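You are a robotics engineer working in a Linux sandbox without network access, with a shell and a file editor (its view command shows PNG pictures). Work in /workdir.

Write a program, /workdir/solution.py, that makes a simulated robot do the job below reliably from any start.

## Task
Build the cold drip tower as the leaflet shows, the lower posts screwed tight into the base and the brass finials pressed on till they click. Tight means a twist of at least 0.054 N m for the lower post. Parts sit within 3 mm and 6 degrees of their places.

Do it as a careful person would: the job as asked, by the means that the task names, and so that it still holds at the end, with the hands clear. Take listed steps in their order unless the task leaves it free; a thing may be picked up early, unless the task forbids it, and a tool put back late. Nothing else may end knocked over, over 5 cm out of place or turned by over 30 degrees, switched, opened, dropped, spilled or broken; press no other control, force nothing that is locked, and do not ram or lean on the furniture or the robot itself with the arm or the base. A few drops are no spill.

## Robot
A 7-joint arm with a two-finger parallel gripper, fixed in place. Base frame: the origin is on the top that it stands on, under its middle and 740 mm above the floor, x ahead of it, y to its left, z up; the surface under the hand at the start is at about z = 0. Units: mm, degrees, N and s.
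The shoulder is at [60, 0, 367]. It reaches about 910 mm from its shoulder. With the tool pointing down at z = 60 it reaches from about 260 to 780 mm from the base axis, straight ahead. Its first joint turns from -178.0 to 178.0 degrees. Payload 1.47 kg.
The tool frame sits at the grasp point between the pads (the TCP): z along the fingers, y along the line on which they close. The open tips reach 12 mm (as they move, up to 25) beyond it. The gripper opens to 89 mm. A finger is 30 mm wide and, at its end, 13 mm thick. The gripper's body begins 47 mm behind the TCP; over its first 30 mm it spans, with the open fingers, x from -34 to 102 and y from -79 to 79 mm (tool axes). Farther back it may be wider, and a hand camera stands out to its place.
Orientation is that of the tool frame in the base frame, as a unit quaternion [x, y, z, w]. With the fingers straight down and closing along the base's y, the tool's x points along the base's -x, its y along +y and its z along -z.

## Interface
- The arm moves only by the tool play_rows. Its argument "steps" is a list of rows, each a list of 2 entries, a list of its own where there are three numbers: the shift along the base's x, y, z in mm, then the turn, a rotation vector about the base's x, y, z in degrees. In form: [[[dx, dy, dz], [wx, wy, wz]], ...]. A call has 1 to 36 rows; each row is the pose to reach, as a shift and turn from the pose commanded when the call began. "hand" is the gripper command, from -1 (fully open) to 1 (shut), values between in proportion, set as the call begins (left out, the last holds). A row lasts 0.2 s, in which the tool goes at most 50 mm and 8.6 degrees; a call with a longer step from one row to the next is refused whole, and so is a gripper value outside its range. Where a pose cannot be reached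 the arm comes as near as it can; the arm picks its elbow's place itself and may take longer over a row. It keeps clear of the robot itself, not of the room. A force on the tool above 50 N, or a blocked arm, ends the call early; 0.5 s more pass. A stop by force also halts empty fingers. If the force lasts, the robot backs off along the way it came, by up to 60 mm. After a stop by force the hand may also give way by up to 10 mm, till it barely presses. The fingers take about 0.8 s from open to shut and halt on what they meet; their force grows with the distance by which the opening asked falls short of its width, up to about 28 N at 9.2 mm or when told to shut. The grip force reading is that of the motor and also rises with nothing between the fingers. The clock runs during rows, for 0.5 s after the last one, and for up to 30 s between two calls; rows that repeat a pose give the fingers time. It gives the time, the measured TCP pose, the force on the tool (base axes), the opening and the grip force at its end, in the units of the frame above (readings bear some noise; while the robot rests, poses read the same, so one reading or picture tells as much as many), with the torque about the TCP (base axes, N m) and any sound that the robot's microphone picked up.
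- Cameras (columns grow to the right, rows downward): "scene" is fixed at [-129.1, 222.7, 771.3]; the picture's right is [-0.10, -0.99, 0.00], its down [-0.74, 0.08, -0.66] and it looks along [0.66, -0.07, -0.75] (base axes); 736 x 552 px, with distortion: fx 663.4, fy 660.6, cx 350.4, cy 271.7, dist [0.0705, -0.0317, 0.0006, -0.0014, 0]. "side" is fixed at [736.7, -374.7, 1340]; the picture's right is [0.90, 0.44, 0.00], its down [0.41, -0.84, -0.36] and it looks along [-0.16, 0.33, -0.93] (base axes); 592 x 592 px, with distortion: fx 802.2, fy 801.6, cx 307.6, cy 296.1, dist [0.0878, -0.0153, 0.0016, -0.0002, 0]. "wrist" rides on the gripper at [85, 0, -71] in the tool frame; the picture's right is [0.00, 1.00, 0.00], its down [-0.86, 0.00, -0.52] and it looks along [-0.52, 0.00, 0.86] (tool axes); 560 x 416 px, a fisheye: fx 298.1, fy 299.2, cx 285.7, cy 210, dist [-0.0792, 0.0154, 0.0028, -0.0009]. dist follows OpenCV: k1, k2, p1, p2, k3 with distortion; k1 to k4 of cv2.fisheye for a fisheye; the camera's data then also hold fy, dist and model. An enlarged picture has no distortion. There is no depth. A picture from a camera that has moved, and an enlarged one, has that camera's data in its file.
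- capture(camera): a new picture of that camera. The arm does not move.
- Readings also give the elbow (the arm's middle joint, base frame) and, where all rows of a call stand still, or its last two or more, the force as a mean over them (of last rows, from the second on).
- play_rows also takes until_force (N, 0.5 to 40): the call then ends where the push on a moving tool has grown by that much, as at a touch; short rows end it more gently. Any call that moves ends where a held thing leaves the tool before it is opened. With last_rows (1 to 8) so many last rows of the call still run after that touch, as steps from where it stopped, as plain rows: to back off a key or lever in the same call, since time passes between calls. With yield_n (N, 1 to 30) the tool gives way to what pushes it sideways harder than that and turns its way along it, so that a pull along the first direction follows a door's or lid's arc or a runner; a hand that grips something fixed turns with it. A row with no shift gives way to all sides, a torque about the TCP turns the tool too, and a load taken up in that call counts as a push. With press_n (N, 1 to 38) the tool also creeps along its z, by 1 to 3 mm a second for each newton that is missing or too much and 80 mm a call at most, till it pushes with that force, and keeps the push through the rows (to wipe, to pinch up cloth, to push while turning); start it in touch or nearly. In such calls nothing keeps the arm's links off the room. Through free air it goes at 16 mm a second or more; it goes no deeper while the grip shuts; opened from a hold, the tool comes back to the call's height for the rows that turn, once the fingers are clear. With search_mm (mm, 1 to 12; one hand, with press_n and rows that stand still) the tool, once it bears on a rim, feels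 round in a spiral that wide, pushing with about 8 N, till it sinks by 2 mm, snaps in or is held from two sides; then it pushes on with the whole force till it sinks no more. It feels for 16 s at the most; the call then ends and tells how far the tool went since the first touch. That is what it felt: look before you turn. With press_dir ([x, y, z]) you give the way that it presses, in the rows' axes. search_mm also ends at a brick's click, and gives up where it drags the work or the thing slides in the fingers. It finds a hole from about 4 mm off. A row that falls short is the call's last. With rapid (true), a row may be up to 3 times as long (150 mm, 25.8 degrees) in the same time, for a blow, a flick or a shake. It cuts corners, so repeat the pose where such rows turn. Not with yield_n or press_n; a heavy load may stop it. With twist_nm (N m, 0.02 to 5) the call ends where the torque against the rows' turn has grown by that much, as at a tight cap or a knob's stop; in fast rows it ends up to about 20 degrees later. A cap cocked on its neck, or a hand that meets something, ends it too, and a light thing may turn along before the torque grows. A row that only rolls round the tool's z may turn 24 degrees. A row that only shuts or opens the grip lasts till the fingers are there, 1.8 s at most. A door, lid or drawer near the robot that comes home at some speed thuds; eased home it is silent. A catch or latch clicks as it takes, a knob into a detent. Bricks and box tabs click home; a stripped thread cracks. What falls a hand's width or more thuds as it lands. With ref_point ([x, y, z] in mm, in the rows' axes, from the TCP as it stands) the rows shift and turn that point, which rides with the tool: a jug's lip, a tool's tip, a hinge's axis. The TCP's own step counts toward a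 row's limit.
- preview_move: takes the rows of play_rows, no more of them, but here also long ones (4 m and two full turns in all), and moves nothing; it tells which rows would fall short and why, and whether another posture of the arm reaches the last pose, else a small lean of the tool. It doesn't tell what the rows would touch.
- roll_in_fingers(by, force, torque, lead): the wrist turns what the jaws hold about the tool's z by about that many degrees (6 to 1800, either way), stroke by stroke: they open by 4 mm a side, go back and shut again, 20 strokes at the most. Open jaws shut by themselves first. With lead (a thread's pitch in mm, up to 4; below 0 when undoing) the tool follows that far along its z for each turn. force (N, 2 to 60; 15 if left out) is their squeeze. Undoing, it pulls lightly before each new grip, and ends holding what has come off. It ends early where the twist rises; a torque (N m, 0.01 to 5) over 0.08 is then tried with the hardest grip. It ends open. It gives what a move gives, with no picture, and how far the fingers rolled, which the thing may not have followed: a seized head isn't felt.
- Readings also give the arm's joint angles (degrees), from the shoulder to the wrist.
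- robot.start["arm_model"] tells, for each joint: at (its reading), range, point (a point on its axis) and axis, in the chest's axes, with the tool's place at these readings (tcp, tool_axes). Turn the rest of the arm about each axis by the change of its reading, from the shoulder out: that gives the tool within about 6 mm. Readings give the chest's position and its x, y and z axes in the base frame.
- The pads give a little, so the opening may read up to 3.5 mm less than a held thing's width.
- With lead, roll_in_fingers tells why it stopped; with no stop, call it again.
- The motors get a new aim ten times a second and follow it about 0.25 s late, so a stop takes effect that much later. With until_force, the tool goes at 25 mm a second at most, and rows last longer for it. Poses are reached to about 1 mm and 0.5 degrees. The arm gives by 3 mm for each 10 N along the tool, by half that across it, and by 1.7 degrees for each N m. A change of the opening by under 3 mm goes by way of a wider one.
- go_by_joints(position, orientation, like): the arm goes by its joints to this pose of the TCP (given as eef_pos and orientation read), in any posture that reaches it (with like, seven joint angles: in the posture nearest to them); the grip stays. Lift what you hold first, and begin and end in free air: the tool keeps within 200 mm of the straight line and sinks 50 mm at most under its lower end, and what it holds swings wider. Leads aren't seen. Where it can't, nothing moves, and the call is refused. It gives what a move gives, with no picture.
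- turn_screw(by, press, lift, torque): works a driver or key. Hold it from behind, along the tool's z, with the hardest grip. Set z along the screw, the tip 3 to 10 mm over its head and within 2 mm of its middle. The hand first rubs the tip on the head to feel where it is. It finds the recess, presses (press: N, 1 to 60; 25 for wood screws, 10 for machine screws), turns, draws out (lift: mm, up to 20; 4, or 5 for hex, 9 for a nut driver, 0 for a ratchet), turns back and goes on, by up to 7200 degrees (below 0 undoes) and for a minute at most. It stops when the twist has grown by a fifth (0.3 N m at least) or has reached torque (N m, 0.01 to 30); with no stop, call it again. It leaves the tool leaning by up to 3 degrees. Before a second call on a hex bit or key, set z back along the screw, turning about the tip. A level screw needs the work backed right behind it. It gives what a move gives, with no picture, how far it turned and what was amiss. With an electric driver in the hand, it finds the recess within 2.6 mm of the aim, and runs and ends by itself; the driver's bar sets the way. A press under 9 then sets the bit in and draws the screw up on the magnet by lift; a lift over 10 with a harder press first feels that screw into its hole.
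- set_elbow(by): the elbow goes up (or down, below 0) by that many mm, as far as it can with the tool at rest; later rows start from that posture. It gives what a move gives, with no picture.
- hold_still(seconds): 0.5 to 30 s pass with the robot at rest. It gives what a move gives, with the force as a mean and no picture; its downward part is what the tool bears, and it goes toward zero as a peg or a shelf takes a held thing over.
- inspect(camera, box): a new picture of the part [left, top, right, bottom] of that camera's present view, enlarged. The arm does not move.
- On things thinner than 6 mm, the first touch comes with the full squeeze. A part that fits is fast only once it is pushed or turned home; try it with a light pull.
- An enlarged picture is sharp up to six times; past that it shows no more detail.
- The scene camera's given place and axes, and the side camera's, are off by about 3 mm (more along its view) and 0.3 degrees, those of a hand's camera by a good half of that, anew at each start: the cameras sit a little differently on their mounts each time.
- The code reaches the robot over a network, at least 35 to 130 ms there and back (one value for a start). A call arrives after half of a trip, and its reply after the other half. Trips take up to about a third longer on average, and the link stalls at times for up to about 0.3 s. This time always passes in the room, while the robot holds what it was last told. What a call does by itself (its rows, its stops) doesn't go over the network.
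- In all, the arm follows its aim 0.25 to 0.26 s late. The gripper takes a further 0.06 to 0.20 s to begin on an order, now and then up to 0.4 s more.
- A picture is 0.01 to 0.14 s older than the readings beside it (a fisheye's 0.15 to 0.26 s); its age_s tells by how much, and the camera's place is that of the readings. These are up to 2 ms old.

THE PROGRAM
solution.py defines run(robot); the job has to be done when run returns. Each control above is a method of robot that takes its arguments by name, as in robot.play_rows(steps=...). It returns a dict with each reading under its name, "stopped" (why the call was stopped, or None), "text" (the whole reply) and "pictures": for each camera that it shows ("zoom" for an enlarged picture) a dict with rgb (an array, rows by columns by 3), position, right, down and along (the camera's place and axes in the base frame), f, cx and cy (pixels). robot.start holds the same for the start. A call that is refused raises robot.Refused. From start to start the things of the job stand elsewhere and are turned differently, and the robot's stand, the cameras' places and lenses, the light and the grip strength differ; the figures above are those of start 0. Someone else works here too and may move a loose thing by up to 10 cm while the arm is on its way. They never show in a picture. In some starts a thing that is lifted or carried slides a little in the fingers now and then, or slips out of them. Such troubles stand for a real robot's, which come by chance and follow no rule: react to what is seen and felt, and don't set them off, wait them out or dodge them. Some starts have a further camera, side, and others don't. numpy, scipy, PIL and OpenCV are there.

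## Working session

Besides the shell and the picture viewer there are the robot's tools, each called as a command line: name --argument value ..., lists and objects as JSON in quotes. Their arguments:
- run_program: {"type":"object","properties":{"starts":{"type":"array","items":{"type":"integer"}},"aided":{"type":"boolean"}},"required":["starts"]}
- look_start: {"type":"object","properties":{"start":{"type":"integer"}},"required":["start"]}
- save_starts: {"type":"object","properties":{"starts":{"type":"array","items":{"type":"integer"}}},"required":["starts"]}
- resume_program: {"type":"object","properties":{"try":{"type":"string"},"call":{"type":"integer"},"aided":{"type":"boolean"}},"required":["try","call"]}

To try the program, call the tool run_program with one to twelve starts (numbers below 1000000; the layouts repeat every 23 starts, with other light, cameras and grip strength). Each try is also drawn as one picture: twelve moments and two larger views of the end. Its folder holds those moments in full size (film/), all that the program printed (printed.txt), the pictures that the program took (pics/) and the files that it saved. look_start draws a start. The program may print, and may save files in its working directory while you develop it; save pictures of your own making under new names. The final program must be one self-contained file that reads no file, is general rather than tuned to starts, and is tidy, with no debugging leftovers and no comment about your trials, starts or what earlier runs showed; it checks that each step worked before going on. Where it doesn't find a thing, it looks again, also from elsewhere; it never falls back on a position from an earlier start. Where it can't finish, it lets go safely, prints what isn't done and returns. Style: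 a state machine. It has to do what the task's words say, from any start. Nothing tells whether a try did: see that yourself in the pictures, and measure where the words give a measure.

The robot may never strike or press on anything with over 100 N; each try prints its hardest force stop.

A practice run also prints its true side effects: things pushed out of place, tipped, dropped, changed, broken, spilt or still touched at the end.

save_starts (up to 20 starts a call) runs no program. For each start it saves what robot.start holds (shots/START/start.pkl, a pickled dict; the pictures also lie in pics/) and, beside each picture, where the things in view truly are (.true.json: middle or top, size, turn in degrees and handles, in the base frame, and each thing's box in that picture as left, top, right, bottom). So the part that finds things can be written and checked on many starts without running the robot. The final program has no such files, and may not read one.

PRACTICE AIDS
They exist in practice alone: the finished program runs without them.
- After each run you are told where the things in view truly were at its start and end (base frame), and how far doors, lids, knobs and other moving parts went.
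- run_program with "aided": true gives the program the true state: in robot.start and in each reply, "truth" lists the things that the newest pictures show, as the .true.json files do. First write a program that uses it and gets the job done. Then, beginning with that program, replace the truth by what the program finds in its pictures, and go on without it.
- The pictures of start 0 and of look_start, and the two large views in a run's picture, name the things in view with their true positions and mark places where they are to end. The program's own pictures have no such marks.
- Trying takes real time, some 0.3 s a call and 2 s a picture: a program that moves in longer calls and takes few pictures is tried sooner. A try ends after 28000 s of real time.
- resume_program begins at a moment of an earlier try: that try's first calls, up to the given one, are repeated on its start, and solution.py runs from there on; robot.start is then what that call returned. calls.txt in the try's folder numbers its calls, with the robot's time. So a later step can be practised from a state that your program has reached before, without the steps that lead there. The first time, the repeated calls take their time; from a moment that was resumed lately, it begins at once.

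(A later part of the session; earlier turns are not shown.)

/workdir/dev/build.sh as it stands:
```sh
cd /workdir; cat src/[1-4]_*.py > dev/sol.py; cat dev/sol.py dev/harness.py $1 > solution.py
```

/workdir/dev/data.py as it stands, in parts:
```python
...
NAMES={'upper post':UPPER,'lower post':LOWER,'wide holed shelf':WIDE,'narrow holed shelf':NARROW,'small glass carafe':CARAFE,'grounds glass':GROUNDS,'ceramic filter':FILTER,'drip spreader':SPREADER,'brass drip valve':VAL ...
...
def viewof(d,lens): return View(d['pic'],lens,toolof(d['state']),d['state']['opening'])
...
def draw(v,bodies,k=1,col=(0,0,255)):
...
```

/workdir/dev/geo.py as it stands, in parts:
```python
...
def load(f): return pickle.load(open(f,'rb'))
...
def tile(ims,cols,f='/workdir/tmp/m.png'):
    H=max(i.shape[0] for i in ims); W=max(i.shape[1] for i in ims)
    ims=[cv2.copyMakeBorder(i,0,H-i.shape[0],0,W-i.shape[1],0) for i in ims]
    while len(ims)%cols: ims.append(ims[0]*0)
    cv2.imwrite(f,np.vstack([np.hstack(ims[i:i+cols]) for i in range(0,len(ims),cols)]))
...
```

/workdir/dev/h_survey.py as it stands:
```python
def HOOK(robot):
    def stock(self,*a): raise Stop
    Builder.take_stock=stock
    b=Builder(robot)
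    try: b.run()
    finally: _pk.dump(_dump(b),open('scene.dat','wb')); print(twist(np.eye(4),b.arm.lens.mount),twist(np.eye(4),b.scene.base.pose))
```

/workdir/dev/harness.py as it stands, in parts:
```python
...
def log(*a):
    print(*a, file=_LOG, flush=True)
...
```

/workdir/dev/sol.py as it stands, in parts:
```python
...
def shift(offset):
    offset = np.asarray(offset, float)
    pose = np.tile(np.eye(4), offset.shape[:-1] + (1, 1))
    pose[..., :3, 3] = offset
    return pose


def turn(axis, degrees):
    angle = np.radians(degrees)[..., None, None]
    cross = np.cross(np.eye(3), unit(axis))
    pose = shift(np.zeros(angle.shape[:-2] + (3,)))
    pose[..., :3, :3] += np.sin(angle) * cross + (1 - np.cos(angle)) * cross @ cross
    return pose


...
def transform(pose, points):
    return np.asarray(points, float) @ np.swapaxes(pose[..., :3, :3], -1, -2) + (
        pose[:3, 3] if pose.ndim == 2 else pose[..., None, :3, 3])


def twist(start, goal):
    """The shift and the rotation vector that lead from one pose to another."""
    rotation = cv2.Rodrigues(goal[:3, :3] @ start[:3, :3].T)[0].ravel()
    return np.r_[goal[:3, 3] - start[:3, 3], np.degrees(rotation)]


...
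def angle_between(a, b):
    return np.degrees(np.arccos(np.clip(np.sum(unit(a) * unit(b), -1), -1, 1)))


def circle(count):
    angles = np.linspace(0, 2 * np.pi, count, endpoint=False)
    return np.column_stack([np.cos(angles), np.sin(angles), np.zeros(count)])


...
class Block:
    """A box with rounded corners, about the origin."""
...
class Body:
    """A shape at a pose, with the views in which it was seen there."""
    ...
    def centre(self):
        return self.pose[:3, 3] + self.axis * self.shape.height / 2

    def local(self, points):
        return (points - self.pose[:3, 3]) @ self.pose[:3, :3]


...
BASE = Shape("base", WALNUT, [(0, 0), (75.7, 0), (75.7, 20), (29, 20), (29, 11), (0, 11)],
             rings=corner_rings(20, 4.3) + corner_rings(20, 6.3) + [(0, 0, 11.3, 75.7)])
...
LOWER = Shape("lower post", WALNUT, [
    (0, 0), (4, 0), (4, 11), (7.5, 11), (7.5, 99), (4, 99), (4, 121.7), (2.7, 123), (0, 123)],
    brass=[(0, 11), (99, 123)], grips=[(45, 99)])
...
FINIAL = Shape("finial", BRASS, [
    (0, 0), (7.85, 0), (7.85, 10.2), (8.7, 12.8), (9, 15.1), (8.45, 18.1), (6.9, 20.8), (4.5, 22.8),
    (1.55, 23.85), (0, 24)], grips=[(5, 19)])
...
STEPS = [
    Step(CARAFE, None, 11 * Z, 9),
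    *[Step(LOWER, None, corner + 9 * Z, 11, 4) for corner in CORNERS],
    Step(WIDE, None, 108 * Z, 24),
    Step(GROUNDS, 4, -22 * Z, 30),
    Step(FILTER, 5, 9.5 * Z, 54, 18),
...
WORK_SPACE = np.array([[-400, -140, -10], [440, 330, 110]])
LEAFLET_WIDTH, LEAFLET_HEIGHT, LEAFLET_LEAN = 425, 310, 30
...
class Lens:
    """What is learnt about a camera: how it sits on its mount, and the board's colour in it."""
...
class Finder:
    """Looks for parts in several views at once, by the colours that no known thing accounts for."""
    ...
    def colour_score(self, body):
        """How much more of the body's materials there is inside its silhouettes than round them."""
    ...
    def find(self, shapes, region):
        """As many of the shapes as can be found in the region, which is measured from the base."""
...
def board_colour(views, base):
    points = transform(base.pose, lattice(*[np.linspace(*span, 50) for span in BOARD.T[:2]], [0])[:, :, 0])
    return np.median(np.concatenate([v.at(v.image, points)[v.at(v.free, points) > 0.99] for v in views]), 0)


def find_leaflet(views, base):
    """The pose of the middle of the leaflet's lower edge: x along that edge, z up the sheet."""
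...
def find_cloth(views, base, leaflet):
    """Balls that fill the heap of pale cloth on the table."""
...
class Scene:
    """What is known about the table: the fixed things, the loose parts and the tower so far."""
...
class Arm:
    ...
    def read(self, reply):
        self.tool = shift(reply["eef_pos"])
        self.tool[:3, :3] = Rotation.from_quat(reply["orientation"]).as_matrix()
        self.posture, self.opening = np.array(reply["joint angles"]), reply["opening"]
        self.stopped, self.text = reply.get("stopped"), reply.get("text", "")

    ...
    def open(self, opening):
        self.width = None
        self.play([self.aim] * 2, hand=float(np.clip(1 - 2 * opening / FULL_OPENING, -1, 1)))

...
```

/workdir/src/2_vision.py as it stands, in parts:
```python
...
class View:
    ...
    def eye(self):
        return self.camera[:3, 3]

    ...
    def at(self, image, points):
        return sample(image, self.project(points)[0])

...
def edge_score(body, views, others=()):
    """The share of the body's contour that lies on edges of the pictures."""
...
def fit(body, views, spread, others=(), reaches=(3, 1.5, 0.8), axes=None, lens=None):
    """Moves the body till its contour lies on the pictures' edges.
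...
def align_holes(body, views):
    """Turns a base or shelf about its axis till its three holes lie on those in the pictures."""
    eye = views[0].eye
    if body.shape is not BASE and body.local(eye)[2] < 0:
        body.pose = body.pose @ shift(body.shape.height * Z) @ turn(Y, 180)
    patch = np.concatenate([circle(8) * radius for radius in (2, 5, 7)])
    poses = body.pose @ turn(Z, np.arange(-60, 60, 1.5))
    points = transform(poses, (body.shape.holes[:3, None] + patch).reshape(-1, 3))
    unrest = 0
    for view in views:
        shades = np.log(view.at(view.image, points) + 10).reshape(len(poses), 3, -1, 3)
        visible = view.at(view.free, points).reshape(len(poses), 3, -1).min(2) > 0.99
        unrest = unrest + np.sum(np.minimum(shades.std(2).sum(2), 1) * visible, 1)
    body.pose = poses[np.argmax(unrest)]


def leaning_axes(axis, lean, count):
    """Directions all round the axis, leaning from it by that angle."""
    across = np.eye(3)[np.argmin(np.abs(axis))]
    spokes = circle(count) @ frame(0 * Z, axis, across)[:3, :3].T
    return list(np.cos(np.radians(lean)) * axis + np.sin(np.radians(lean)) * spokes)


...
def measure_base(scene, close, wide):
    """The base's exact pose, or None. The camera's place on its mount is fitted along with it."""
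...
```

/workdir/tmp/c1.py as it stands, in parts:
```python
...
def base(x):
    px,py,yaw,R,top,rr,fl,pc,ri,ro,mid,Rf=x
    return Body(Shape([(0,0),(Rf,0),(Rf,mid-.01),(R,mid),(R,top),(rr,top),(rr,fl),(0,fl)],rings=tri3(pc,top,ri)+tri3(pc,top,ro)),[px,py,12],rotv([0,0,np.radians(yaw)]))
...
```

```bash
cd /workdir; cat runs/023_start6/log.txt | cut -c1-170 | grep -v inspect; ls runs/023_start6; cat >> dev/data.py <<'E'
def rd(f):
    d=pickle.load(open(f,'rb'))
    if d['pic']['rgb'].ndim<3: d['pic']['rgb']=cv2.imdecode(d['pic']['rgb'],cv2.IMREAD_COLOR)
    return d
BYNAME={s.name:s for s in NAMES.values()}
def rundir(s,n=None):
    c=[r for r in sorted(glob.glob(f'/workdir/runs/*_start{s}')) if len(glob.glob(r+'/*_survey.pkl'))>=9 and (n is None or int(r.split('/')[-1][:3])==n)]
    return c[-1]
def scene_of(f):
    d=pickle.load(open(f,'rb')); lens=Lens(); lens.mount=d['mount']; lens.board_colour=d['colour']
    leaf=d['leaflet']@shift(-np.array([0,30,(LEAFLET_HEIGHT-5)/2]))
    sc=Scene(Body(BASE,d['base']),leaf,[Body(Block((0,0,0),r),p) for r,p in d['cloth']])
    sc.loose=[Body(BYNAME[n],p) for n,p in d['loose']]; sc.placed={i:Body(STEPS[i].shape,p) for i,p in d['placed'].items()}
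    return sc,lens,d
def survey(s,n=None):
    r=rundir(s,n); sc,lens,d=scene_of(sorted(glob.glob(r+'/*scene.dat'))[0]); sc.loose=[]
    D=[rd(f) for f in sorted(glob.glob(r+'/*_survey.pkl'))[:9]]; V=[viewof(x,lens) for x in D]
    T={}
    for x in D:
        for t in x['truth'] or []: T[(t['name'],round(t['centre'][0]/9),round(t['centre'][1]/9))]=t
    return sc,V[:3],V[3:],list(T.values()),d
E
cat > tmp/s2.py <<'E'
import sys; sys.path.insert(0,'dev')
from data import *
sc,C,W,T,d=survey(int(sys.argv[1]))
print([v.size for v in C+W],[round(v.focal) for v in C+W])
print(len(T),[t['name'] for t in T if t['name'] not in NAMES])
tile([cv2.resize(draw(v,[sc.base]),(520,520)) for v in C+W],3)
E
python tmp/s2.py 6
```

```text
find_board None False real 0
survey None False real 6
   2 6 go_by_joints {} [292.3, -353.4, 218.9] o 88.5 F [-0.3, -1.1, 0.1] q [16, -25, -84, 146, 3, 28, -133] 
   5 11 go_by_joints {} [343.7, -405.6, 214.4] o 88.5 F [-0.7, 0.8, -1.0] q [-46, 14, -14, 119, 22, 50, 14] 
   8 15 go_by_joints {} [416.9, -314.6, 231.3] o 88.5 F [0.5, 0.2, -0.3] q [-25, 6, -12, 129, -18, 42, -30] 
   11 18 go_by_joints {} [197.5, -262.2, 314.0] o 88.5 F [-0.6, 0.6, 0.5] q [-57, -27, -18, 145, 13, 71, -74] 
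   14 21 go_by_joints {} [330.1, -224.1, 354.0] o 88.5 F [0.4, -0.3, 0.4] q [-43, -20, -7, 133, 16, 74, -75] 
   15 23 go_by_joints {} [341.1, -98.0, 314.0] o 88.5 F [-0.6, 0.3, -0.4] q [-17, -33, -11, 149, 10, 66, -75] 
   18 26 go_by_joints {} [479.7, -222.2, 312.9] o 88.5 F [-0.4, -0.4, 0.6] q [-30, -6, -1, 130, 11, 44, -54] 
   21 29 go_by_joints {} [608.7, -355.7, 303.5] o 88.5 F [0.7, 0.5, 0.1] q [-34, 20, 0, 104, 13, 30, -45] 
   24 32 go_by_joints {} [483.4, -488.6, 299.1] o 88.5 F [0.3, 1.1, 0.7] q [-51, 19, 1, 109, 22, 25, -22] 
   27 35 go_by_joints {} [348.2, -354.3, 315.8] o 88.5 F [-0.7, -0.5, -0.8] q [-43, -12, -11, 136, 11, 41, 0] 
001_find_board.pkl
004_survey.pkl
007_survey.pkl
010_survey.pkl
013_survey.pkl
017_survey.pkl
020_survey.pkl
023_survey.pkl
026_survey.pkl
029_survey.pkl
calls.txt
film
film.png
log.txt
pics
printed.txt
scene.dat
solution.py
[(560, 560), (560, 560), (560, 560), (560, 560), (560, 560), (560, 560), (560, 560), (560, 560), (560, 560)] [645, 606, 655, 378, 363, 357, 363, 364, 371]
16 []
```

View /workdir/tmp/m.png

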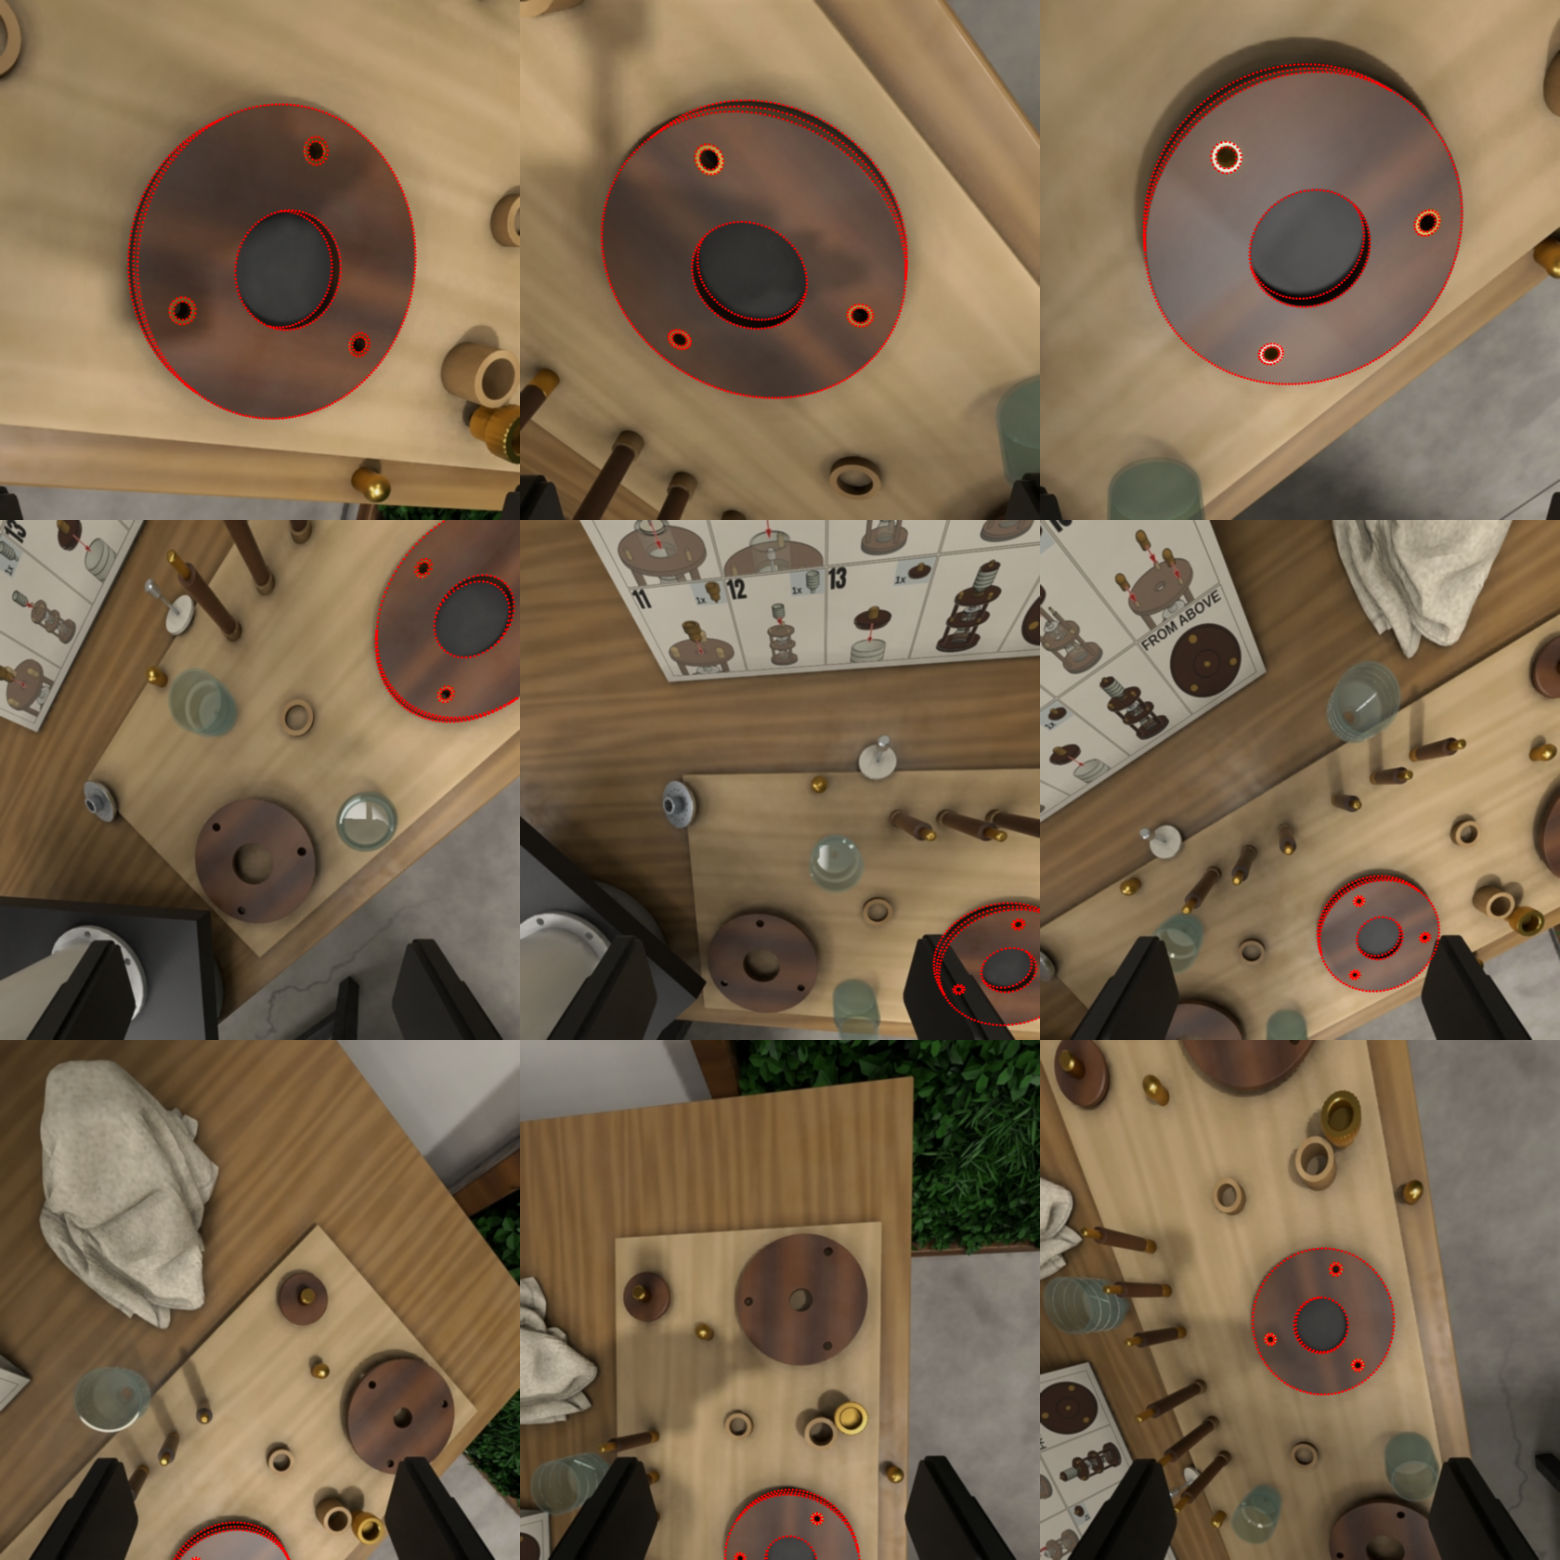

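run_program --starts '[2,4,10,17,20,19,0,11]' --aided true

```text
start 2: the program ran to its end; ended at 38 s after 28 calls; force stops 0; side effects: none; picture: runs/024_start2/film.png
truly, at the start (base frame, mm): upper post middle [575.0, 193.0, 62.0], turned 0.0 degrees; upper post middle [625.0, 193.0, 62.0], turned 0.0 degrees; upper post middle [675.0, 193.0, 62.0], turned 0.0 degrees; wide holed shelf middle [250.0, 11.0, 30.0], turned 0.0 degrees; narrow holed shelf middle [830.0, 11.0, 30.0], turned 0.0 degrees; small glass carafe middle [398.0, -64.0, 46.0], turned 30.0 degrees; grounds glass middle [397.0, 117.0, 43.0], turned -44.0 degrees; ceramic filter middle [205.0, 231.0, 34.0], turned 102.0 degrees; drip spreader middle [343.0, 224.0, 23.0], turned -59.0 degrees; brass drip valve middle [495.0, 310.0, 23.0], turned -170.0 degrees; water glass middle [679.0, -68.0, 55.0], turned 74.0 degrees; walnut tower lid middle [747.0, 183.0, 27.0], turned -26.0 degrees; lower post middle [405.0, 193.0, 76.0], turned 0.0 degrees; brass finial middle [441.0, 33.0, 24.0], turned 87.0 degrees; lower post middle [455.0, 193.0, 76.0], turned 0.0 degrees; brass finial middle [702.0, 59.0, 24.0], turned -45.0 degrees
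truly, at the end (base frame, mm): upper post middle [575.0, 193.0, 62.0], turned 0.0 degrees; upper post middle [625.0, 193.0, 62.0], turned 0.0 degrees; upper post middle [675.0, 193.0, 62.0], turned 0.0 degrees; wide holed shelf middle [250.0, 11.0, 30.0], turned 0.0 degrees; narrow holed shelf middle [830.0, 11.0, 30.0], turned 0.0 degrees; small glass carafe middle [398.0, -64.0, 46.0], turned 30.0 degrees; grounds glass middle [397.0, 117.0, 43.0], turned -44.0 degrees; ceramic filter middle [205.0, 231.0, 34.0], turned 102.0 degrees; drip spreader middle [343.0, 224.0, 23.0], turned -59.0 degrees; brass drip valve middle [495.0, 310.0, 23.0], turned -170.0 degrees; water glass middle [679.0, -68.0, 55.0], turned 74.0 degrees; walnut tower lid middle [747.0, 183.0, 27.0], turned -26.0 degrees; lower post middle [405.0, 193.0, 76.0], turned 0.0 degrees; brass finial middle [441.0, 33.0, 24.0], turned 87.0 degrees; lower post middle [455.0, 193.0, 76.0], turned 0.0 degrees; brass finial middle [702.0, 59.0, 24.0], turned -45.0 degrees
[-1.32 -1.58 -1.52 -0.05  0.12  0.16] [539.98  20.24  11.49   0.04  -0.12   0.02]
sim 38 real 61 cpu 7

start 4: the program ran to its end; ended at 36 s after 28 calls; force stops 0; side effects: none; picture: runs/024_start4/film.png
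truly, at the start (base frame, mm): upper post middle [575.0, 193.0, 62.0], turned 0.0 degrees; upper post middle [625.0, 193.0, 62.0], turned 0.0 degrees; upper post middle [675.0, 193.0, 62.0], turned 0.0 degrees; wide holed shelf middle [250.0, 11.0, 30.0], turned 0.0 degrees; narrow holed shelf middle [830.0, 11.0, 30.0], turned 0.0 degrees; small glass carafe middle [393.0, -53.0, 46.0], turned 121.0 degrees; grounds glass middle [299.0, 301.0, 27.0], turned -5.0 degrees; ceramic filter middle [416.0, 242.0, 34.0], turned 159.0 degrees; drip spreader middle [209.0, 228.0, 23.0], turned -54.0 degrees; brass drip valve middle [624.0, 280.0, 14.0], turned -33.0 degrees; water glass middle [681.0, 129.0, 55.0], turned -22.0 degrees; walnut tower lid middle [822.0, 201.0, 27.0], turned -119.0 degrees; lower post middle [405.0, 193.0, 76.0], turned 0.0 degrees; brass finial middle [395.0, 25.0, 24.0], turned 120.0 degrees; lower post middle [455.0, 193.0, 76.0], turned 0.0 degrees; brass finial middle [479.0, -91.0, 12.0], turned 83.0 degrees
truly, at the end (base frame, mm): upper post middle [575.0, 193.0, 62.0], turned 0.0 degrees; upper post middle [625.0, 193.0, 62.0], turned 0.0 degrees; upper post middle [675.0, 193.0, 62.0], turned 0.0 degrees; wide holed shelf middle [250.0, 11.0, 30.0], turned 0.0 degrees; narrow holed shelf middle [830.0, 11.0, 30.0], turned 0.0 degrees; small glass carafe middle [393.0, -53.0, 46.0], turned 121.0 degrees; grounds glass middle [299.0, 301.0, 27.0], turned -5.0 degrees; ceramic filter middle [416.0, 242.0, 34.0], turned 159.0 degrees; drip spreader middle [209.0, 228.0, 23.0], turned -54.0 degrees; brass drip valve middle [624.0, 280.0, 14.0], turned -33.0 degrees; water glass middle [681.0, 129.0, 55.0], turned -22.0 degrees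; walnut tower lid middle [822.0, 201.0, 27.0], turned -119.0 degrees; lower post middle [405.0, 193.0, 76.0], turned 0.0 degrees; brass finial middle [395.0, 25.0, 24.0], turned 120.0 degrees; lower post middle [455.0, 193.0, 76.0], turned 0.0 degrees; brass finial middle [479.0, -91.0, 12.0], turned 83.0 degrees
[-0.73  1.46  4.35 -0.04 -0.03  0.14] [540.52  20.22  11.29  -0.09  -0.11   0.  ]
sim 36 real 63 cpu 8

start 10: the program ran to its end; ended at 36 s after 28 calls; force stops 0; side effects: none; picture: runs/024_start10/film.png
truly, at the start (base frame, mm): upper post middle [575.0, 193.0, 62.0], turned 0.0 degrees; upper post middle [625.0, 193.0, 62.0], turned 0.0 degrees; upper post middle [675.0, 193.0, 62.0], turned 0.0 degrees; wide holed shelf middle [250.0, 11.0, 30.0], turned 0.0 degrees; narrow holed shelf middle [830.0, 11.0, 30.0], turned 0.0 degrees; small glass carafe middle [413.0, -48.0, 46.0], turned -179.0 degrees; grounds glass middle [273.0, 134.0, 44.0], turned 68.0 degrees; ceramic filter middle [315.0, 224.0, 34.0], turned -53.0 degrees; drip spreader middle [195.0, 241.0, 23.0], turned 100.0 degrees; brass drip valve middle [525.0, 267.0, 14.0], turned -7.0 degrees; water glass middle [828.0, 202.0, 55.0], turned 170.0 degrees; walnut tower lid middle [630.0, 263.0, 21.0], turned -164.0 degrees; lower post middle [405.0, 193.0, 76.0], turned 0.0 degrees; brass finial middle [655.0, -101.0, 12.0], turned 8.0 degrees; lower post middle [455.0, 193.0, 76.0], turned 0.0 degrees; brass finial middle [832.0, 134.0, 24.0], turned -58.0 degrees
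truly, at the end (base frame, mm): upper post middle [575.0, 193.0, 62.0], turned 0.0 degrees; upper post middle [625.0, 193.0, 62.0], turned 0.0 degrees; upper post middle [675.0, 193.0, 62.0], turned 0.0 degrees; wide holed shelf middle [250.0, 11.0, 30.0], turned 0.0 degrees; narrow holed shelf middle [830.0, 11.0, 30.0], turned 0.0 degrees; small glass carafe middle [413.0, -48.0, 46.0], turned -179.0 degrees; grounds glass middle [273.0, 134.0, 44.0], turned 68.0 degrees; ceramic filter middle [315.0, 224.0, 34.0], turned -53.0 degrees; drip spreader middle [195.0, 241.0, 23.0], turned 100.0 degrees; brass drip valve middle [525.0, 267.0, 14.0], turned -7.0 degrees; water glass middle [828.0, 202.0, 55.0], turned 170.0 degrees; walnut tower lid middle [630.0, 263.0, 21.0], turned -164.0 degrees; lower post middle [405.0, 193.0, 76.0], turned 0.0 degrees; brass finial middle [655.0, -101.0, 12.0], turned 8.0 degrees; lower post middle [455.0, 193.0, 76.0], turned 0.0 degrees; brass finial middle [832.0, 134.0, 24.0], turned -58.0 degrees
[-0.75  0.65 -2.92  0.02  0.12  0.02] [540.13  20.61  11.6   -0.11   0.03   0.03]
sim 36 real 64 cpu 8

start 17: the program ran to its end; ended at 38 s after 28 calls; force stops 0; side effects: none; picture: runs/024_start17/film.png
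truly, at the start (base frame, mm): upper post middle [543.0, -270.0, 62.0], turned -45.0 degrees; upper post middle [578.0, -305.0, 62.0], turned -45.0 degrees; upper post middle [614.0, -341.0, 62.0], turned -45.0 degrees; wide holed shelf middle [185.0, -169.0, 30.0], turned -45.0 degrees; narrow holed shelf middle [595.0, -579.0, 30.0], turned -45.0 degrees; small glass carafe middle [290.0, -274.0, 46.0], turned 43.0 degrees; grounds glass middle [509.0, -111.0, 28.0], turned 134.0 degrees; ceramic filter middle [433.0, -95.0, 34.0], turned 155.0 degrees; drip spreader middle [260.0, 30.0, 23.0], turned 151.0 degrees; brass drip valve middle [423.0, -486.0, 26.0], turned -89.0 degrees; water glass middle [740.0, -525.0, 55.0], turned 68.0 degrees; walnut tower lid middle [636.0, -245.0, 15.0], turned 147.0 degrees; lower post middle [423.0, -150.0, 76.0], turned -45.0 degrees; brass finial middle [567.0, -365.0, 24.0], turned -25.0 degrees; lower post middle [458.0, -185.0, 76.0], turned -45.0 degrees; brass finial middle [320.0, -153.0, 24.0], turned -21.0 degrees
truly, at the end (base frame, mm): upper post middle [543.0, -270.0, 62.0], turned -45.0 degrees; upper post middle [578.0, -305.0, 62.0], turned -45.0 degrees; upper post middle [614.0, -341.0, 62.0], turned -45.0 degrees; wide holed shelf middle [185.0, -169.0, 30.0], turned -45.0 degrees; narrow holed shelf middle [595.0, -579.0, 30.0], turned -45.0 degrees; small glass carafe middle [290.0, -274.0, 46.0], turned 43.0 degrees; grounds glass middle [509.0, -111.0, 28.0], turned 134.0 degrees; ceramic filter middle [433.0, -95.0, 34.0], turned 155.0 degrees; drip spreader middle [260.0, 30.0, 23.0], turned 151.0 degrees; brass drip valve middle [423.0, -486.0, 26.0], turned -89.0 degrees; water glass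 middle [740.0, -525.0, 55.0], turned 68.0 degrees; walnut tower lid middle [636.0, -245.0, 15.0], turned 147.0 degrees; lower post middle [423.0, -150.0, 76.0], turned -45.0 degrees; brass finial middle [567.0, -365.0, 24.0], turned -25.0 degrees; lower post middle [458.0, -185.0, 76.0], turned -45.0 degrees; brass finial middle [320.0, -153.0, 24.0], turned -21.0 degrees
[-1.04  0.08 -1.31  0.03 -0.01  0.09] [ 397.38 -367.     11.2    -0.07   -0.03  -45.05]
sim 38 real 59 cpu 8

start 20: the program ran to its end; ended at 40 s after 28 calls; force stops 0; side effects: none; picture: runs/024_start20/film.png
truly, at the start (base frame, mm): upper post middle [575.0, 193.0, 62.0], turned 0.0 degrees; upper post middle [625.0, 193.0, 62.0], turned 0.0 degrees; upper post middle [675.0, 193.0, 62.0], turned 0.0 degrees; wide holed shelf middle [250.0, 11.0, 30.0], turned 0.0 degrees; narrow holed shelf middle [830.0, 11.0, 30.0], turned 0.0 degrees; small glass carafe middle [383.0, -55.0, 46.0], turned 156.0 degrees; grounds glass middle [674.0, -76.0, 44.0], turned -37.0 degrees; ceramic filter middle [376.0, 263.0, 27.0], turned 2.0 degrees; drip spreader middle [223.0, 248.0, 21.0], turned -112.0 degrees; brass drip valve middle [758.0, 202.0, 35.0], turned -57.0 degrees; water glass middle [647.0, 257.0, 43.0], turned 82.0 degrees; walnut tower lid middle [857.0, 216.0, 27.0], turned 143.0 degrees; lower post middle [405.0, 193.0, 76.0], turned 0.0 degrees; brass finial middle [705.0, 155.0, 24.0], turned -120.0 degrees; lower post middle [455.0, 193.0, 76.0], turned 0.0 degrees; brass finial middle [377.0, 146.0, 24.0], turned -26.0 degrees
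truly, at the end (base frame, mm): upper post middle [575.0, 193.0, 62.0], turned 0.0 degrees; upper post middle [625.0, 193.0, 62.0], turned 0.0 degrees; upper post middle [675.0, 193.0, 62.0], turned 0.0 degrees; wide holed shelf middle [250.0, 11.0, 30.0], turned 0.0 degrees; narrow holed shelf middle [830.0, 11.0, 30.0], turned 0.0 degrees; small glass carafe middle [383.0, -55.0, 46.0], turned 156.0 degrees; grounds glass middle [674.0, -76.0, 44.0], turned -37.0 degrees; ceramic filter middle [376.0, 263.0, 27.0], turned 2.0 degrees; drip spreader middle [223.0, 248.0, 21.0], turned -112.0 degrees; brass drip valve middle [758.0, 202.0, 35.0], turned -57.0 degrees; water glass middle [647.0, 257.0, 43.0], turned 82.0 degrees; walnut tower lid middle [857.0, 216.0, 27.0], turned 143.0 degrees; lower post middle [405.0, 193.0, 76.0], turned 0.0 degrees; brass finial middle [705.0, 155.0, 24.0], turned -120.0 degrees; lower post middle [455.0, 193.0, 76.0], turned 0.0 degrees; brass finial middle [377.0, 146.0, 24.0], turned -26.0 degrees
[-0.04  0.   -1.44  0.13  0.13 -0.18] [538.98  21.72  11.28   0.09   0.04 -10.28]
sim 40 real 62 cpu 7

start 19: the program ran to its end; ended at 34 s after 28 calls; force stops 0; side effects: none; picture: runs/024_start19/film.png
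truly, at the start (base frame, mm): upper post middle [543.0, -270.0, 62.0], turned -45.0 degrees; upper post middle [578.0, -305.0, 62.0], turned -45.0 degrees; upper post middle [614.0, -341.0, 62.0], turned -45.0 degrees; wide holed shelf middle [185.0, -169.0, 30.0], turned -45.0 degrees; narrow holed shelf middle [595.0, -579.0, 30.0], turned -45.0 degrees; small glass carafe middle [283.0, -288.0, 46.0], turned 163.0 degrees; grounds glass middle [335.0, -217.0, 46.0], turned -45.0 degrees; ceramic filter middle [332.0, -64.0, 34.0], turned -101.0 degrees; drip spreader middle [268.0, 13.0, 23.0], turned 105.0 degrees; brass drip valve middle [476.0, -493.0, 36.0], turned -45.0 degrees; water glass middle [586.0, -408.0, 55.0], turned 146.0 degrees; walnut tower lid middle [741.0, -423.0, 27.0], turned -140.0 degrees; lower post middle [423.0, -150.0, 76.0], turned -45.0 degrees; brass finial middle [599.0, -227.0, 12.0], turned -168.0 degrees; lower post middle [458.0, -185.0, 76.0], turned -45.0 degrees; brass finial middle [331.0, -151.0, 24.0], turned -130.0 degrees
truly, at the end (base frame, mm): upper post middle [543.0, -270.0, 62.0], turned -45.0 degrees; upper post middle [578.0, -305.0, 62.0], turned -45.0 degrees; upper post middle [614.0, -341.0, 62.0], turned -45.0 degrees; wide holed shelf middle [185.0, -169.0, 30.0], turned -45.0 degrees; narrow holed shelf middle [595.0, -579.0, 30.0], turned -45.0 degrees; small glass carafe middle [283.0, -288.0, 46.0], turned 163.0 degrees; grounds glass middle [335.0, -217.0, 46.0], turned -45.0 degrees; ceramic filter middle [332.0, -64.0, 34.0], turned -101.0 degrees; drip spreader middle [268.0, 13.0, 23.0], turned 105.0 degrees; brass drip valve middle [476.0, -493.0, 36.0], turned -45.0 degrees; water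 glass middle [586.0, -408.0, 55.0], turned 146.0 degrees; walnut tower lid middle [741.0, -423.0, 27.0], turned -140.0 degrees; lower post middle [423.0, -150.0, 76.0], turned -45.0 degrees; brass finial middle [599.0, -227.0, 12.0], turned -168.0 degrees; lower post middle [458.0, -185.0, 76.0], turned -45.0 degrees; brass finial middle [331.0, -151.0, 24.0], turned -130.0 degrees
[-0.64  1.4  -1.67 -0.1   0.19  0.18] [ 396.41 -366.17   11.14    0.     -0.06  -45.  ]
sim 34 real 58 cpu 7

start 0: the program ran to its end; ended at 38 s after 28 calls; force stops 0; side effects: none; picture: runs/024_start0/film.png
truly, at the start (base frame, mm): upper post middle [575.0, 193.0, 62.0], turned 0.0 degrees; upper post middle [625.0, 193.0, 62.0], turned 0.0 degrees; upper post middle [675.0, 193.0, 62.0], turned 0.0 degrees; wide holed shelf middle [250.0, 11.0, 30.0], turned 0.0 degrees; narrow holed shelf middle [830.0, 11.0, 30.0], turned 0.0 degrees; small glass carafe middle [376.0, 5.0, 46.0], turned 178.0 degrees; grounds glass middle [390.0, 83.0, 46.0], turned 0.0 degrees; ceramic filter middle [296.0, 122.0, 34.0], turned 108.0 degrees; drip spreader middle [244.0, 205.0, 23.0], turned 118.0 degrees; brass drip valve middle [535.0, 149.0, 35.0], turned -90.0 degrees; water glass middle [649.0, 267.0, 43.0], turned -93.0 degrees; walnut tower lid middle [845.0, 184.0, 27.0], turned 43.0 degrees; lower post middle [405.0, 193.0, 76.0], turned 0.0 degrees; brass finial middle [361.0, 232.0, 24.0], turned 35.0 degrees; lower post middle [455.0, 193.0, 76.0], turned 0.0 degrees; brass finial middle [527.0, 227.0, 24.0], turned 116.0 degrees
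truly, at the end (base frame, mm): upper post middle [575.0, 193.0, 62.0], turned 0.0 degrees; upper post middle [625.0, 193.0, 62.0], turned 0.0 degrees; upper post middle [675.0, 193.0, 62.0], turned 0.0 degrees; wide holed shelf middle [250.0, 11.0, 30.0], turned 0.0 degrees; narrow holed shelf middle [830.0, 11.0, 30.0], turned 0.0 degrees; small glass carafe middle [376.0, 5.0, 46.0], turned 178.0 degrees; grounds glass middle [390.0, 83.0, 46.0], turned 0.0 degrees; ceramic filter middle [296.0, 122.0, 34.0], turned 108.0 degrees; drip spreader middle [244.0, 205.0, 23.0], turned 118.0 degrees; brass drip valve middle [535.0, 149.0, 35.0], turned -90.0 degrees; water glass middle [649.0, 267.0, 43.0], turned -93.0 degrees; walnut tower lid middle [845.0, 184.0, 27.0], turned 43.0 degrees; lower post middle [405.0, 193.0, 76.0], turned 0.0 degrees; brass finial middle [361.0, 232.0, 24.0], turned 35.0 degrees; lower post middle [455.0, 193.0, 76.0], turned 0.0 degrees; brass finial middle [527.0, 227.0, 24.0], turned 116.0 degrees
[ 1.5   1.8  -2.82  0.04 -0.13  0.09] [539.34  19.98  11.73  -0.05  -0.01 -10.33]
sim 38 real 61 cpu 8

start 11: the program ran to its end; ended at 37 s after 28 calls; force stops 0; side effects: none; picture: runs/024_start11/film.png
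truly, at the start (base frame, mm): upper post middle [543.0, -270.0, 62.0], turned -45.0 degrees; upper post middle [578.0, -305.0, 62.0], turned -45.0 degrees; upper post middle [614.0, -341.0, 62.0], turned -45.0 degrees; wide holed shelf middle [185.0, -169.0, 30.0], turned -45.0 degrees; narrow holed shelf middle [595.0, -579.0, 30.0], turned -45.0 degrees; small glass carafe middle [221.0, -312.0, 46.0], turned -175.0 degrees; grounds glass middle [322.0, -264.0, 44.0], turned 33.0 degrees; ceramic filter middle [595.0, -227.0, 28.0], turned 109.0 degrees; drip spreader middle [285.0, 21.0, 23.0], turned 74.0 degrees; brass drip valve middle [418.0, -548.0, 23.0], turned -144.0 degrees; water glass middle [593.0, -413.0, 55.0], turned -128.0 degrees; walnut tower lid middle [750.0, -476.0, 27.0], turned -20.0 degrees; lower post middle [423.0, -150.0, 76.0], turned -45.0 degrees; brass finial middle [472.0, -448.0, 24.0], turned -41.0 degrees; lower post middle [458.0, -185.0, 76.0], turned -45.0 degrees; brass finial middle [438.0, -115.0, 24.0], turned -94.0 degrees
truly, at the end (base frame, mm): upper post middle [543.0, -270.0, 62.0], turned -45.0 degrees; upper post middle [578.0, -305.0, 62.0], turned -45.0 degrees; upper post middle [614.0, -341.0, 62.0], turned -45.0 degrees; wide holed shelf middle [185.0, -169.0, 30.0], turned -45.0 degrees; narrow holed shelf middle [595.0, -579.0, 30.0], turned -45.0 degrees; small glass carafe middle [221.0, -312.0, 46.0], turned -175.0 degrees; grounds glass middle [322.0, -264.0, 44.0], turned 33.0 degrees; ceramic filter middle [595.0, -227.0, 28.0], turned 109.0 degrees; drip spreader middle [285.0, 21.0, 23.0], turned 74.0 degrees; brass drip valve middle [418.0, -548.0, 23.0], turned -144.0 degrees; water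 glass middle [593.0, -413.0, 55.0], turned -128.0 degrees; walnut tower lid middle [750.0, -476.0, 27.0], turned -20.0 degrees; lower post middle [423.0, -150.0, 76.0], turned -45.0 degrees; brass finial middle [472.0, -448.0, 24.0], turned -41.0 degrees; lower post middle [458.0, -185.0, 76.0], turned -45.0 degrees; brass finial middle [438.0, -115.0, 24.0], turned -94.0 degrees
[-1.13 -0.9   3.02 -0.14  0.16 -0.07] [ 397.35 -366.21   10.93    0.17   -0.1   -45.01]
sim 37 real 62 cpu 8
```

```bash
cd /workdir; cat > tmp/s3.py <<'E'
import sys; sys.path.insert(0,'dev')
from data import *
ims=[]
for s in sys.argv[1:]:
    sc,C,W,T,d=survey(int(s))
    ims+=[cv2.resize(draw(v,[sc.base]),(480,480)) for v in C]
tile(ims,3)
E
python tmp/s3.py 20 0
```

```text
(no output)
```

View /workdir/tmp/m.png

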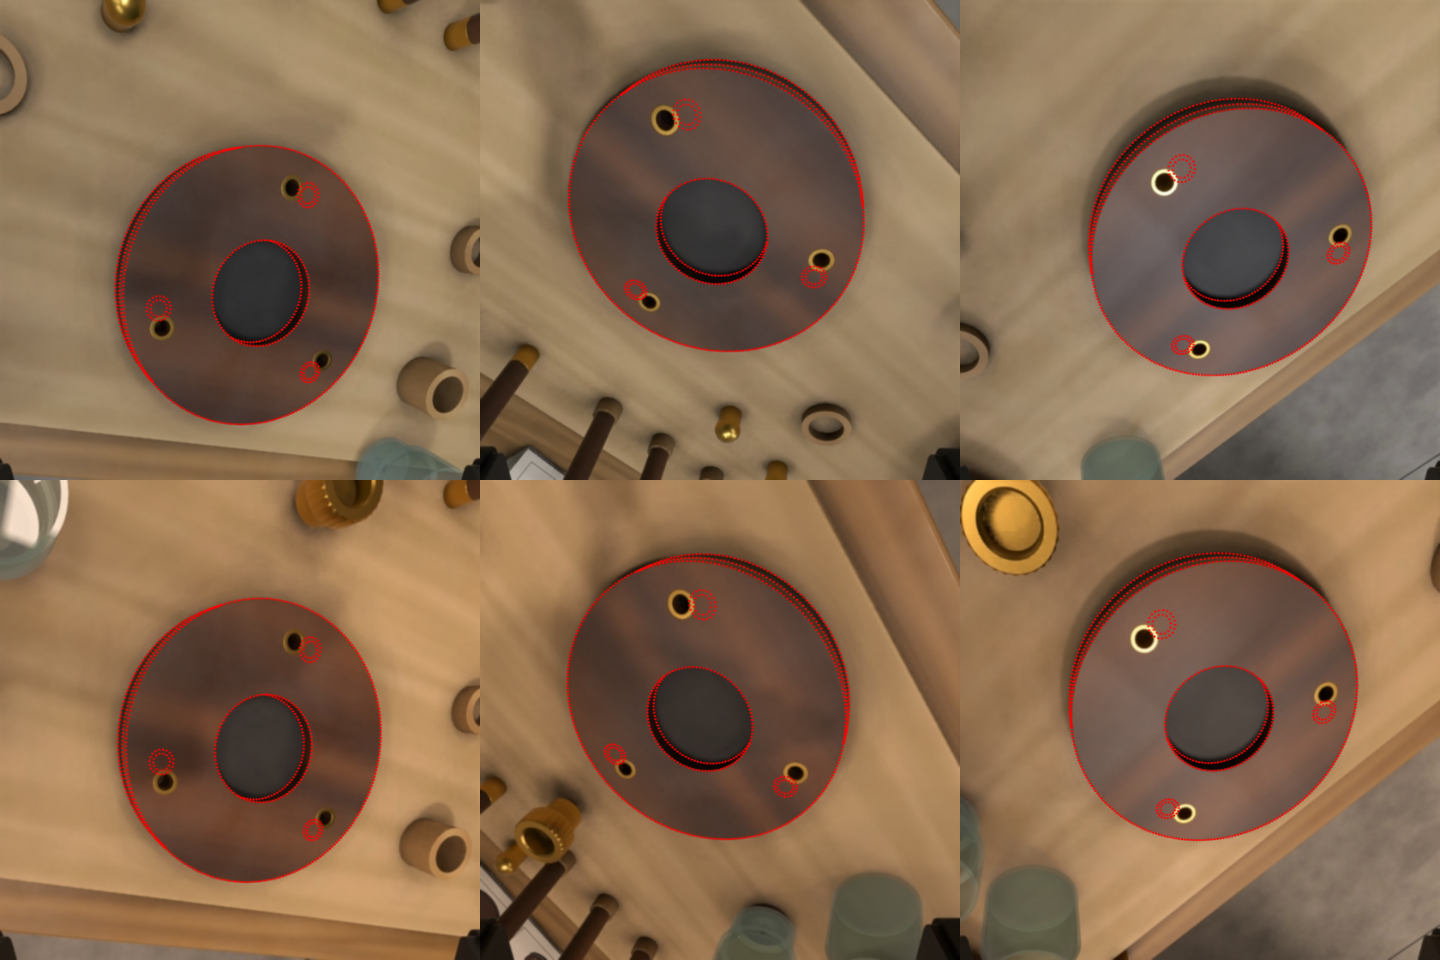

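```bash
cd /workdir; python - <<'E'
p='src/2_vision.py'; s=open(p).read()
a=s.index('    patch = np.concatenate([circle(8) * radius'); b=s.index('def leaning_axes')
s=s[:a]+'''    poses = body.pose @ turn(Z, np.arange(-60, 60, 1.0))
    inner, outer = (transform(poses, (body.shape.holes[:3, None] + radius * circle(12)).reshape(-1, 3))
                    for radius in (2.5, 6))
    contrast = 0
    for view in views:
        steps = np.log((view.at(view.image, inner) + 10) / (view.at(view.image, outer) + 10))
        contrast = contrast + np.sum(np.minimum(norm(steps, axis=2), 0.6) * (view.at(view.free, outer) > 0.99), 1)
    body.pose = poses[np.argmax(contrast)]


'''+s[b:]
open(p,'w').write(s)
E
sh dev/build.sh dev/h_survey.py
cat > tmp/c3.py <<'E'
import sys; sys.path.insert(0,'dev')
from data import *
for s in [6,2,4,10,17,20,19,0,11]:
    sc,C,W,T,d=survey(s); lens=C[0].lens; lens.mount=np.eye(4)
    a=[t for t in T if t['name']=='wide holed shelf'][0]['yaw']; B=turn(Z,a)@shift([540,21,12])
    b=measure_base(Scene(Body(BASE,B@shift([9,-7,0])@turn(Z,2))),C,W)
    m=twist(np.eye(4),lens.mount); e=edge_score(b,C),edge_score(b,W)
    t=Body(BASE,B); fit(t,C+W,[1e-3]*6,(),(2,1.2,.8,.8),lens=lens)
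    print(s,twist(np.eye(4),inv(B)@b.pose),m,'%.2f %.2f'%e,'|',twist(np.eye(4),lens.mount),'%.2f %.2f'%(edge_score(t,C),edge_score(t,W)))
E
OMP_NUM_THREADS=1 python tmp/c3.py
```

```text
6 [ 0.39 -0.42 -0.6  -0.06 -0.02  0.05] [-0.09  1.66 -1.47 -0.12 -0.02  0.24] 0.85 0.78 | [-0.28  2.61 -1.76 -0.03 -0.05  0.16] 0.72 0.77
2 [-0.02 -0.76 -0.51  0.04 -0.11  0.03] [-1.31 -1.57 -1.52 -0.05  0.11  0.16] 0.87 0.75 | [-2.6  -0.41 -1.61  0.12  0.25  0.08] 0.60 0.72
4 [ 0.53 -0.78 -0.71 -0.09 -0.12 -0.  ] [-0.73  1.47  4.36 -0.04 -0.03  0.14] 0.86 0.75 | [ 0.36  3.01  4.48  0.08 -0.18  0.05] 0.68 0.73
10 [ 0.13 -0.39 -0.39 -0.1   0.03  0.03] [-0.74  0.66 -2.92  0.02  0.12  0.02] 0.87 0.79 | [-1.09  1.07 -3.14  0.06  0.14 -0.01] 0.77 0.79
17 [ 0.5   0.48 -0.81 -0.06 -0.05 -0.04] [-1.04  0.07 -1.3   0.03 -0.01  0.09] 0.85 0.72 | [-0.24  0.24 -2.1  -0.01 -0.06  0.14] 0.66 0.72
20 [-1.01  0.71 -0.7   0.08  0.02  0.03] [-0.07  0.06 -1.47  0.14  0.14 -0.18] 0.86 0.78 | [ 2.26  2.52 -2.45  0.51 -0.08 -0.31] 0.64 0.69
19 [-0.77  0.39 -0.85  0.02 -0.05  0.01] [-0.64  1.41 -1.67 -0.1   0.19  0.18] 0.86 0.75 | [-2.24  2.38 -2.58  0.08  0.4   0.21] 0.63 0.68
0 [-0.66 -1.03 -0.25 -0.07 -0.01 -0.02] [ 1.48  1.84 -2.87  0.04 -0.13  0.09] 0.86 0.77 | [-0.31  2.62 -2.66  0.2   0.01  0.04] 0.56 0.75
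11 [-0.08  1.02 -1.07  0.18 -0.03 -0.01] [-1.11 -0.89  3.03 -0.13  0.15 -0.07] 0.86 0.78 | [-0.78 -1.07  1.51 -0.16  0.19 -0.01] 0.58 0.76
```

```bash
cd /workdir; cat >> dev/data.py <<'E'
def redo(s,n=None):
    """survey with base, leaflet measured afresh by the present code"""
    import os
    sc,C,W,T,d=survey(s,n); lens=C[0].lens; f=f'/workdir/tmp/cache{s}_{rundir(s,n).split("/")[-1][:3]}.pkl'
    if not os.path.exists(f):
        lens.mount=np.eye(4); a=round(twist(np.eye(4),sc.base.pose)[5]/45)*45
        b=measure_base(Scene(Body(BASE,turn(Z,a)@shift([545,18,12]))),C,W); lens.board_colour=board_colour(W,b); L=find_leaflet(W,b); K=find_cloth(W,b,L)
        pickle.dump((b.pose,L,[(c.shape.rounding,c.pose) for c in K],lens.mount,lens.board_colour),open(f,'wb'))
    B,L,K,lens.mount,lens.board_colour=pickle.load(open(f,'rb'))
    return Scene(Body(BASE,B),L,[Body(Block((0,0,0),r),p) for r,p in K]),C,W,T,d
E
cat > tmp/v5.py <<'E'
import sys; sys.path.insert(0,'dev')
from data import *
cv2.setNumThreads(1)
for s in map(int,sys.argv[1:]):
    sc,C,W,T,d=redo(s); V=W+C
    t1=time.time(); F=Finder(V,sc,sc.inlays); out=F.find([x.shape for x in STEPS],WORK_SPACE)
    print(s,'%.0fs'%(time.time()-t1),'found',len(out),[k.name for k in (Counter(x.shape for x in STEPS)-Counter(b.shape for b in out)).elements()])
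    line=''; F0=Finder(V,sc,sc.inlays)
    for b in out:
        e=edge_score(b,b.views,F.known); c=F0.colour_score(b)
        tt=[x for x in T if NAMES.get(x['name']) is b.shape]; x=min(tt,key=lambda x:norm(b.centre-x['centre'])) if tt else None
        tilt=angle_between(b.axis,Z)
        bad=x is None or norm(b.centre-x['centre'])>4.5 or abs(tilt-x['tilt'])>5
        if bad and b.shape in (LOWER,FINIAL) and (x is None or norm(b.centre-x['centre'])>30): line+=' (%s %.0f/%.0f %s T%.0f)'%(b.shape.name[:4],100*c,100*e,sc.base.local(b.centre).round(),tilt); continue
        line+=' %s%s %.0f/%.0f'%('\n   !!' if bad else '',b.shape.name[:4],100*c,100*e)+(' T%.0f'%tilt if tilt>2 else '')+(' %s true %s T%s\n'%(b.centre.round(),x and x['centre'],x and x['tilt']) if bad else '')
    print(line,flush=True)
    pickle.dump([(b.shape.name,b.pose) for b in out],open(f'tmp/w{s}.pkl','wb'))
E
export OMP_NUM_THREADS=1; (timeout 550 python tmp/v5.py 6 4 > tmp/o1 2>&1 &) ; timeout 550 python tmp/v5.py 2 10 > tmp/o2 2>&1; sleep 20; cat tmp/o1 tmp/o2
```

```text
6 66s found 18 []
 narr 69/79 wide 58/77 cara 90/54 grou 95/48 wate 89/50 uppe 75/81 uppe 72/80 lowe 73/80 uppe 73/76 (lowe 71/69 [-35. 172.  58.] T0) 
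   !!lowe 70/69 [ 458. -186.   68.] true [458.0, -185.0, 76.0] T0
 lid 89/72 filt 76/74 T26 spre 79/72 T29 valv 86/75 (fini 81/87 [259. 103.  12.] T0) fini 83/84 fini 84/82
4 70s found 17 ['valve']
 narr 69/77 
   !!wide 77/47 T9 [254.  11.  28.] true [250.0, 11.0, 30.0] T0
 cara 85/54 wate 93/45 grou 85/38 T79 uppe 69/72 uppe 71/74 uppe 69/75 lowe 70/73 (lowe 65/72 [-35. 172.  65.] T0) 
   !!lowe 66/72 T180 [406. 193.  62.] true [405.0, 193.0, 76.0] T0
 lid 88/68 spre 91/79 filt 69/78 fini 81/84 fini 77/78 (fini 77/77 [ 144. -114.   -2.] T81)
2 69s found 12 ['lower post', 'lower post', 'wide shelf', 'upper post', 'upper post', 'upper post']
 narr 75/81 cara 91/54 wate 90/49 grou 90/40 T20 lowe 71/73 lid 75/65 filt 88/79 spre 86/74 valv 85/66 T180 fini 82/88 fini 82/85 T2 fini 73/78
10 66s found 18 []
 narr 69/81 wide 56/76 cara 90/58 wate 93/53 grou 94/52 uppe 74/76 lowe 70/79 uppe 69/76 uppe 58/79 
   !!lowe 72/76 T180 [455. 193.  62.] true [455.0, 193.0, 76.0] T0
 (lowe 69/61 [-35. 172.  47.] T0) lid 67/70 T17 spre 93/82 filt 84/82 valv 86/66 T72 (fini 82/83 [-104.  129.   13.] T0) fini 81/84 fini 81/83
```

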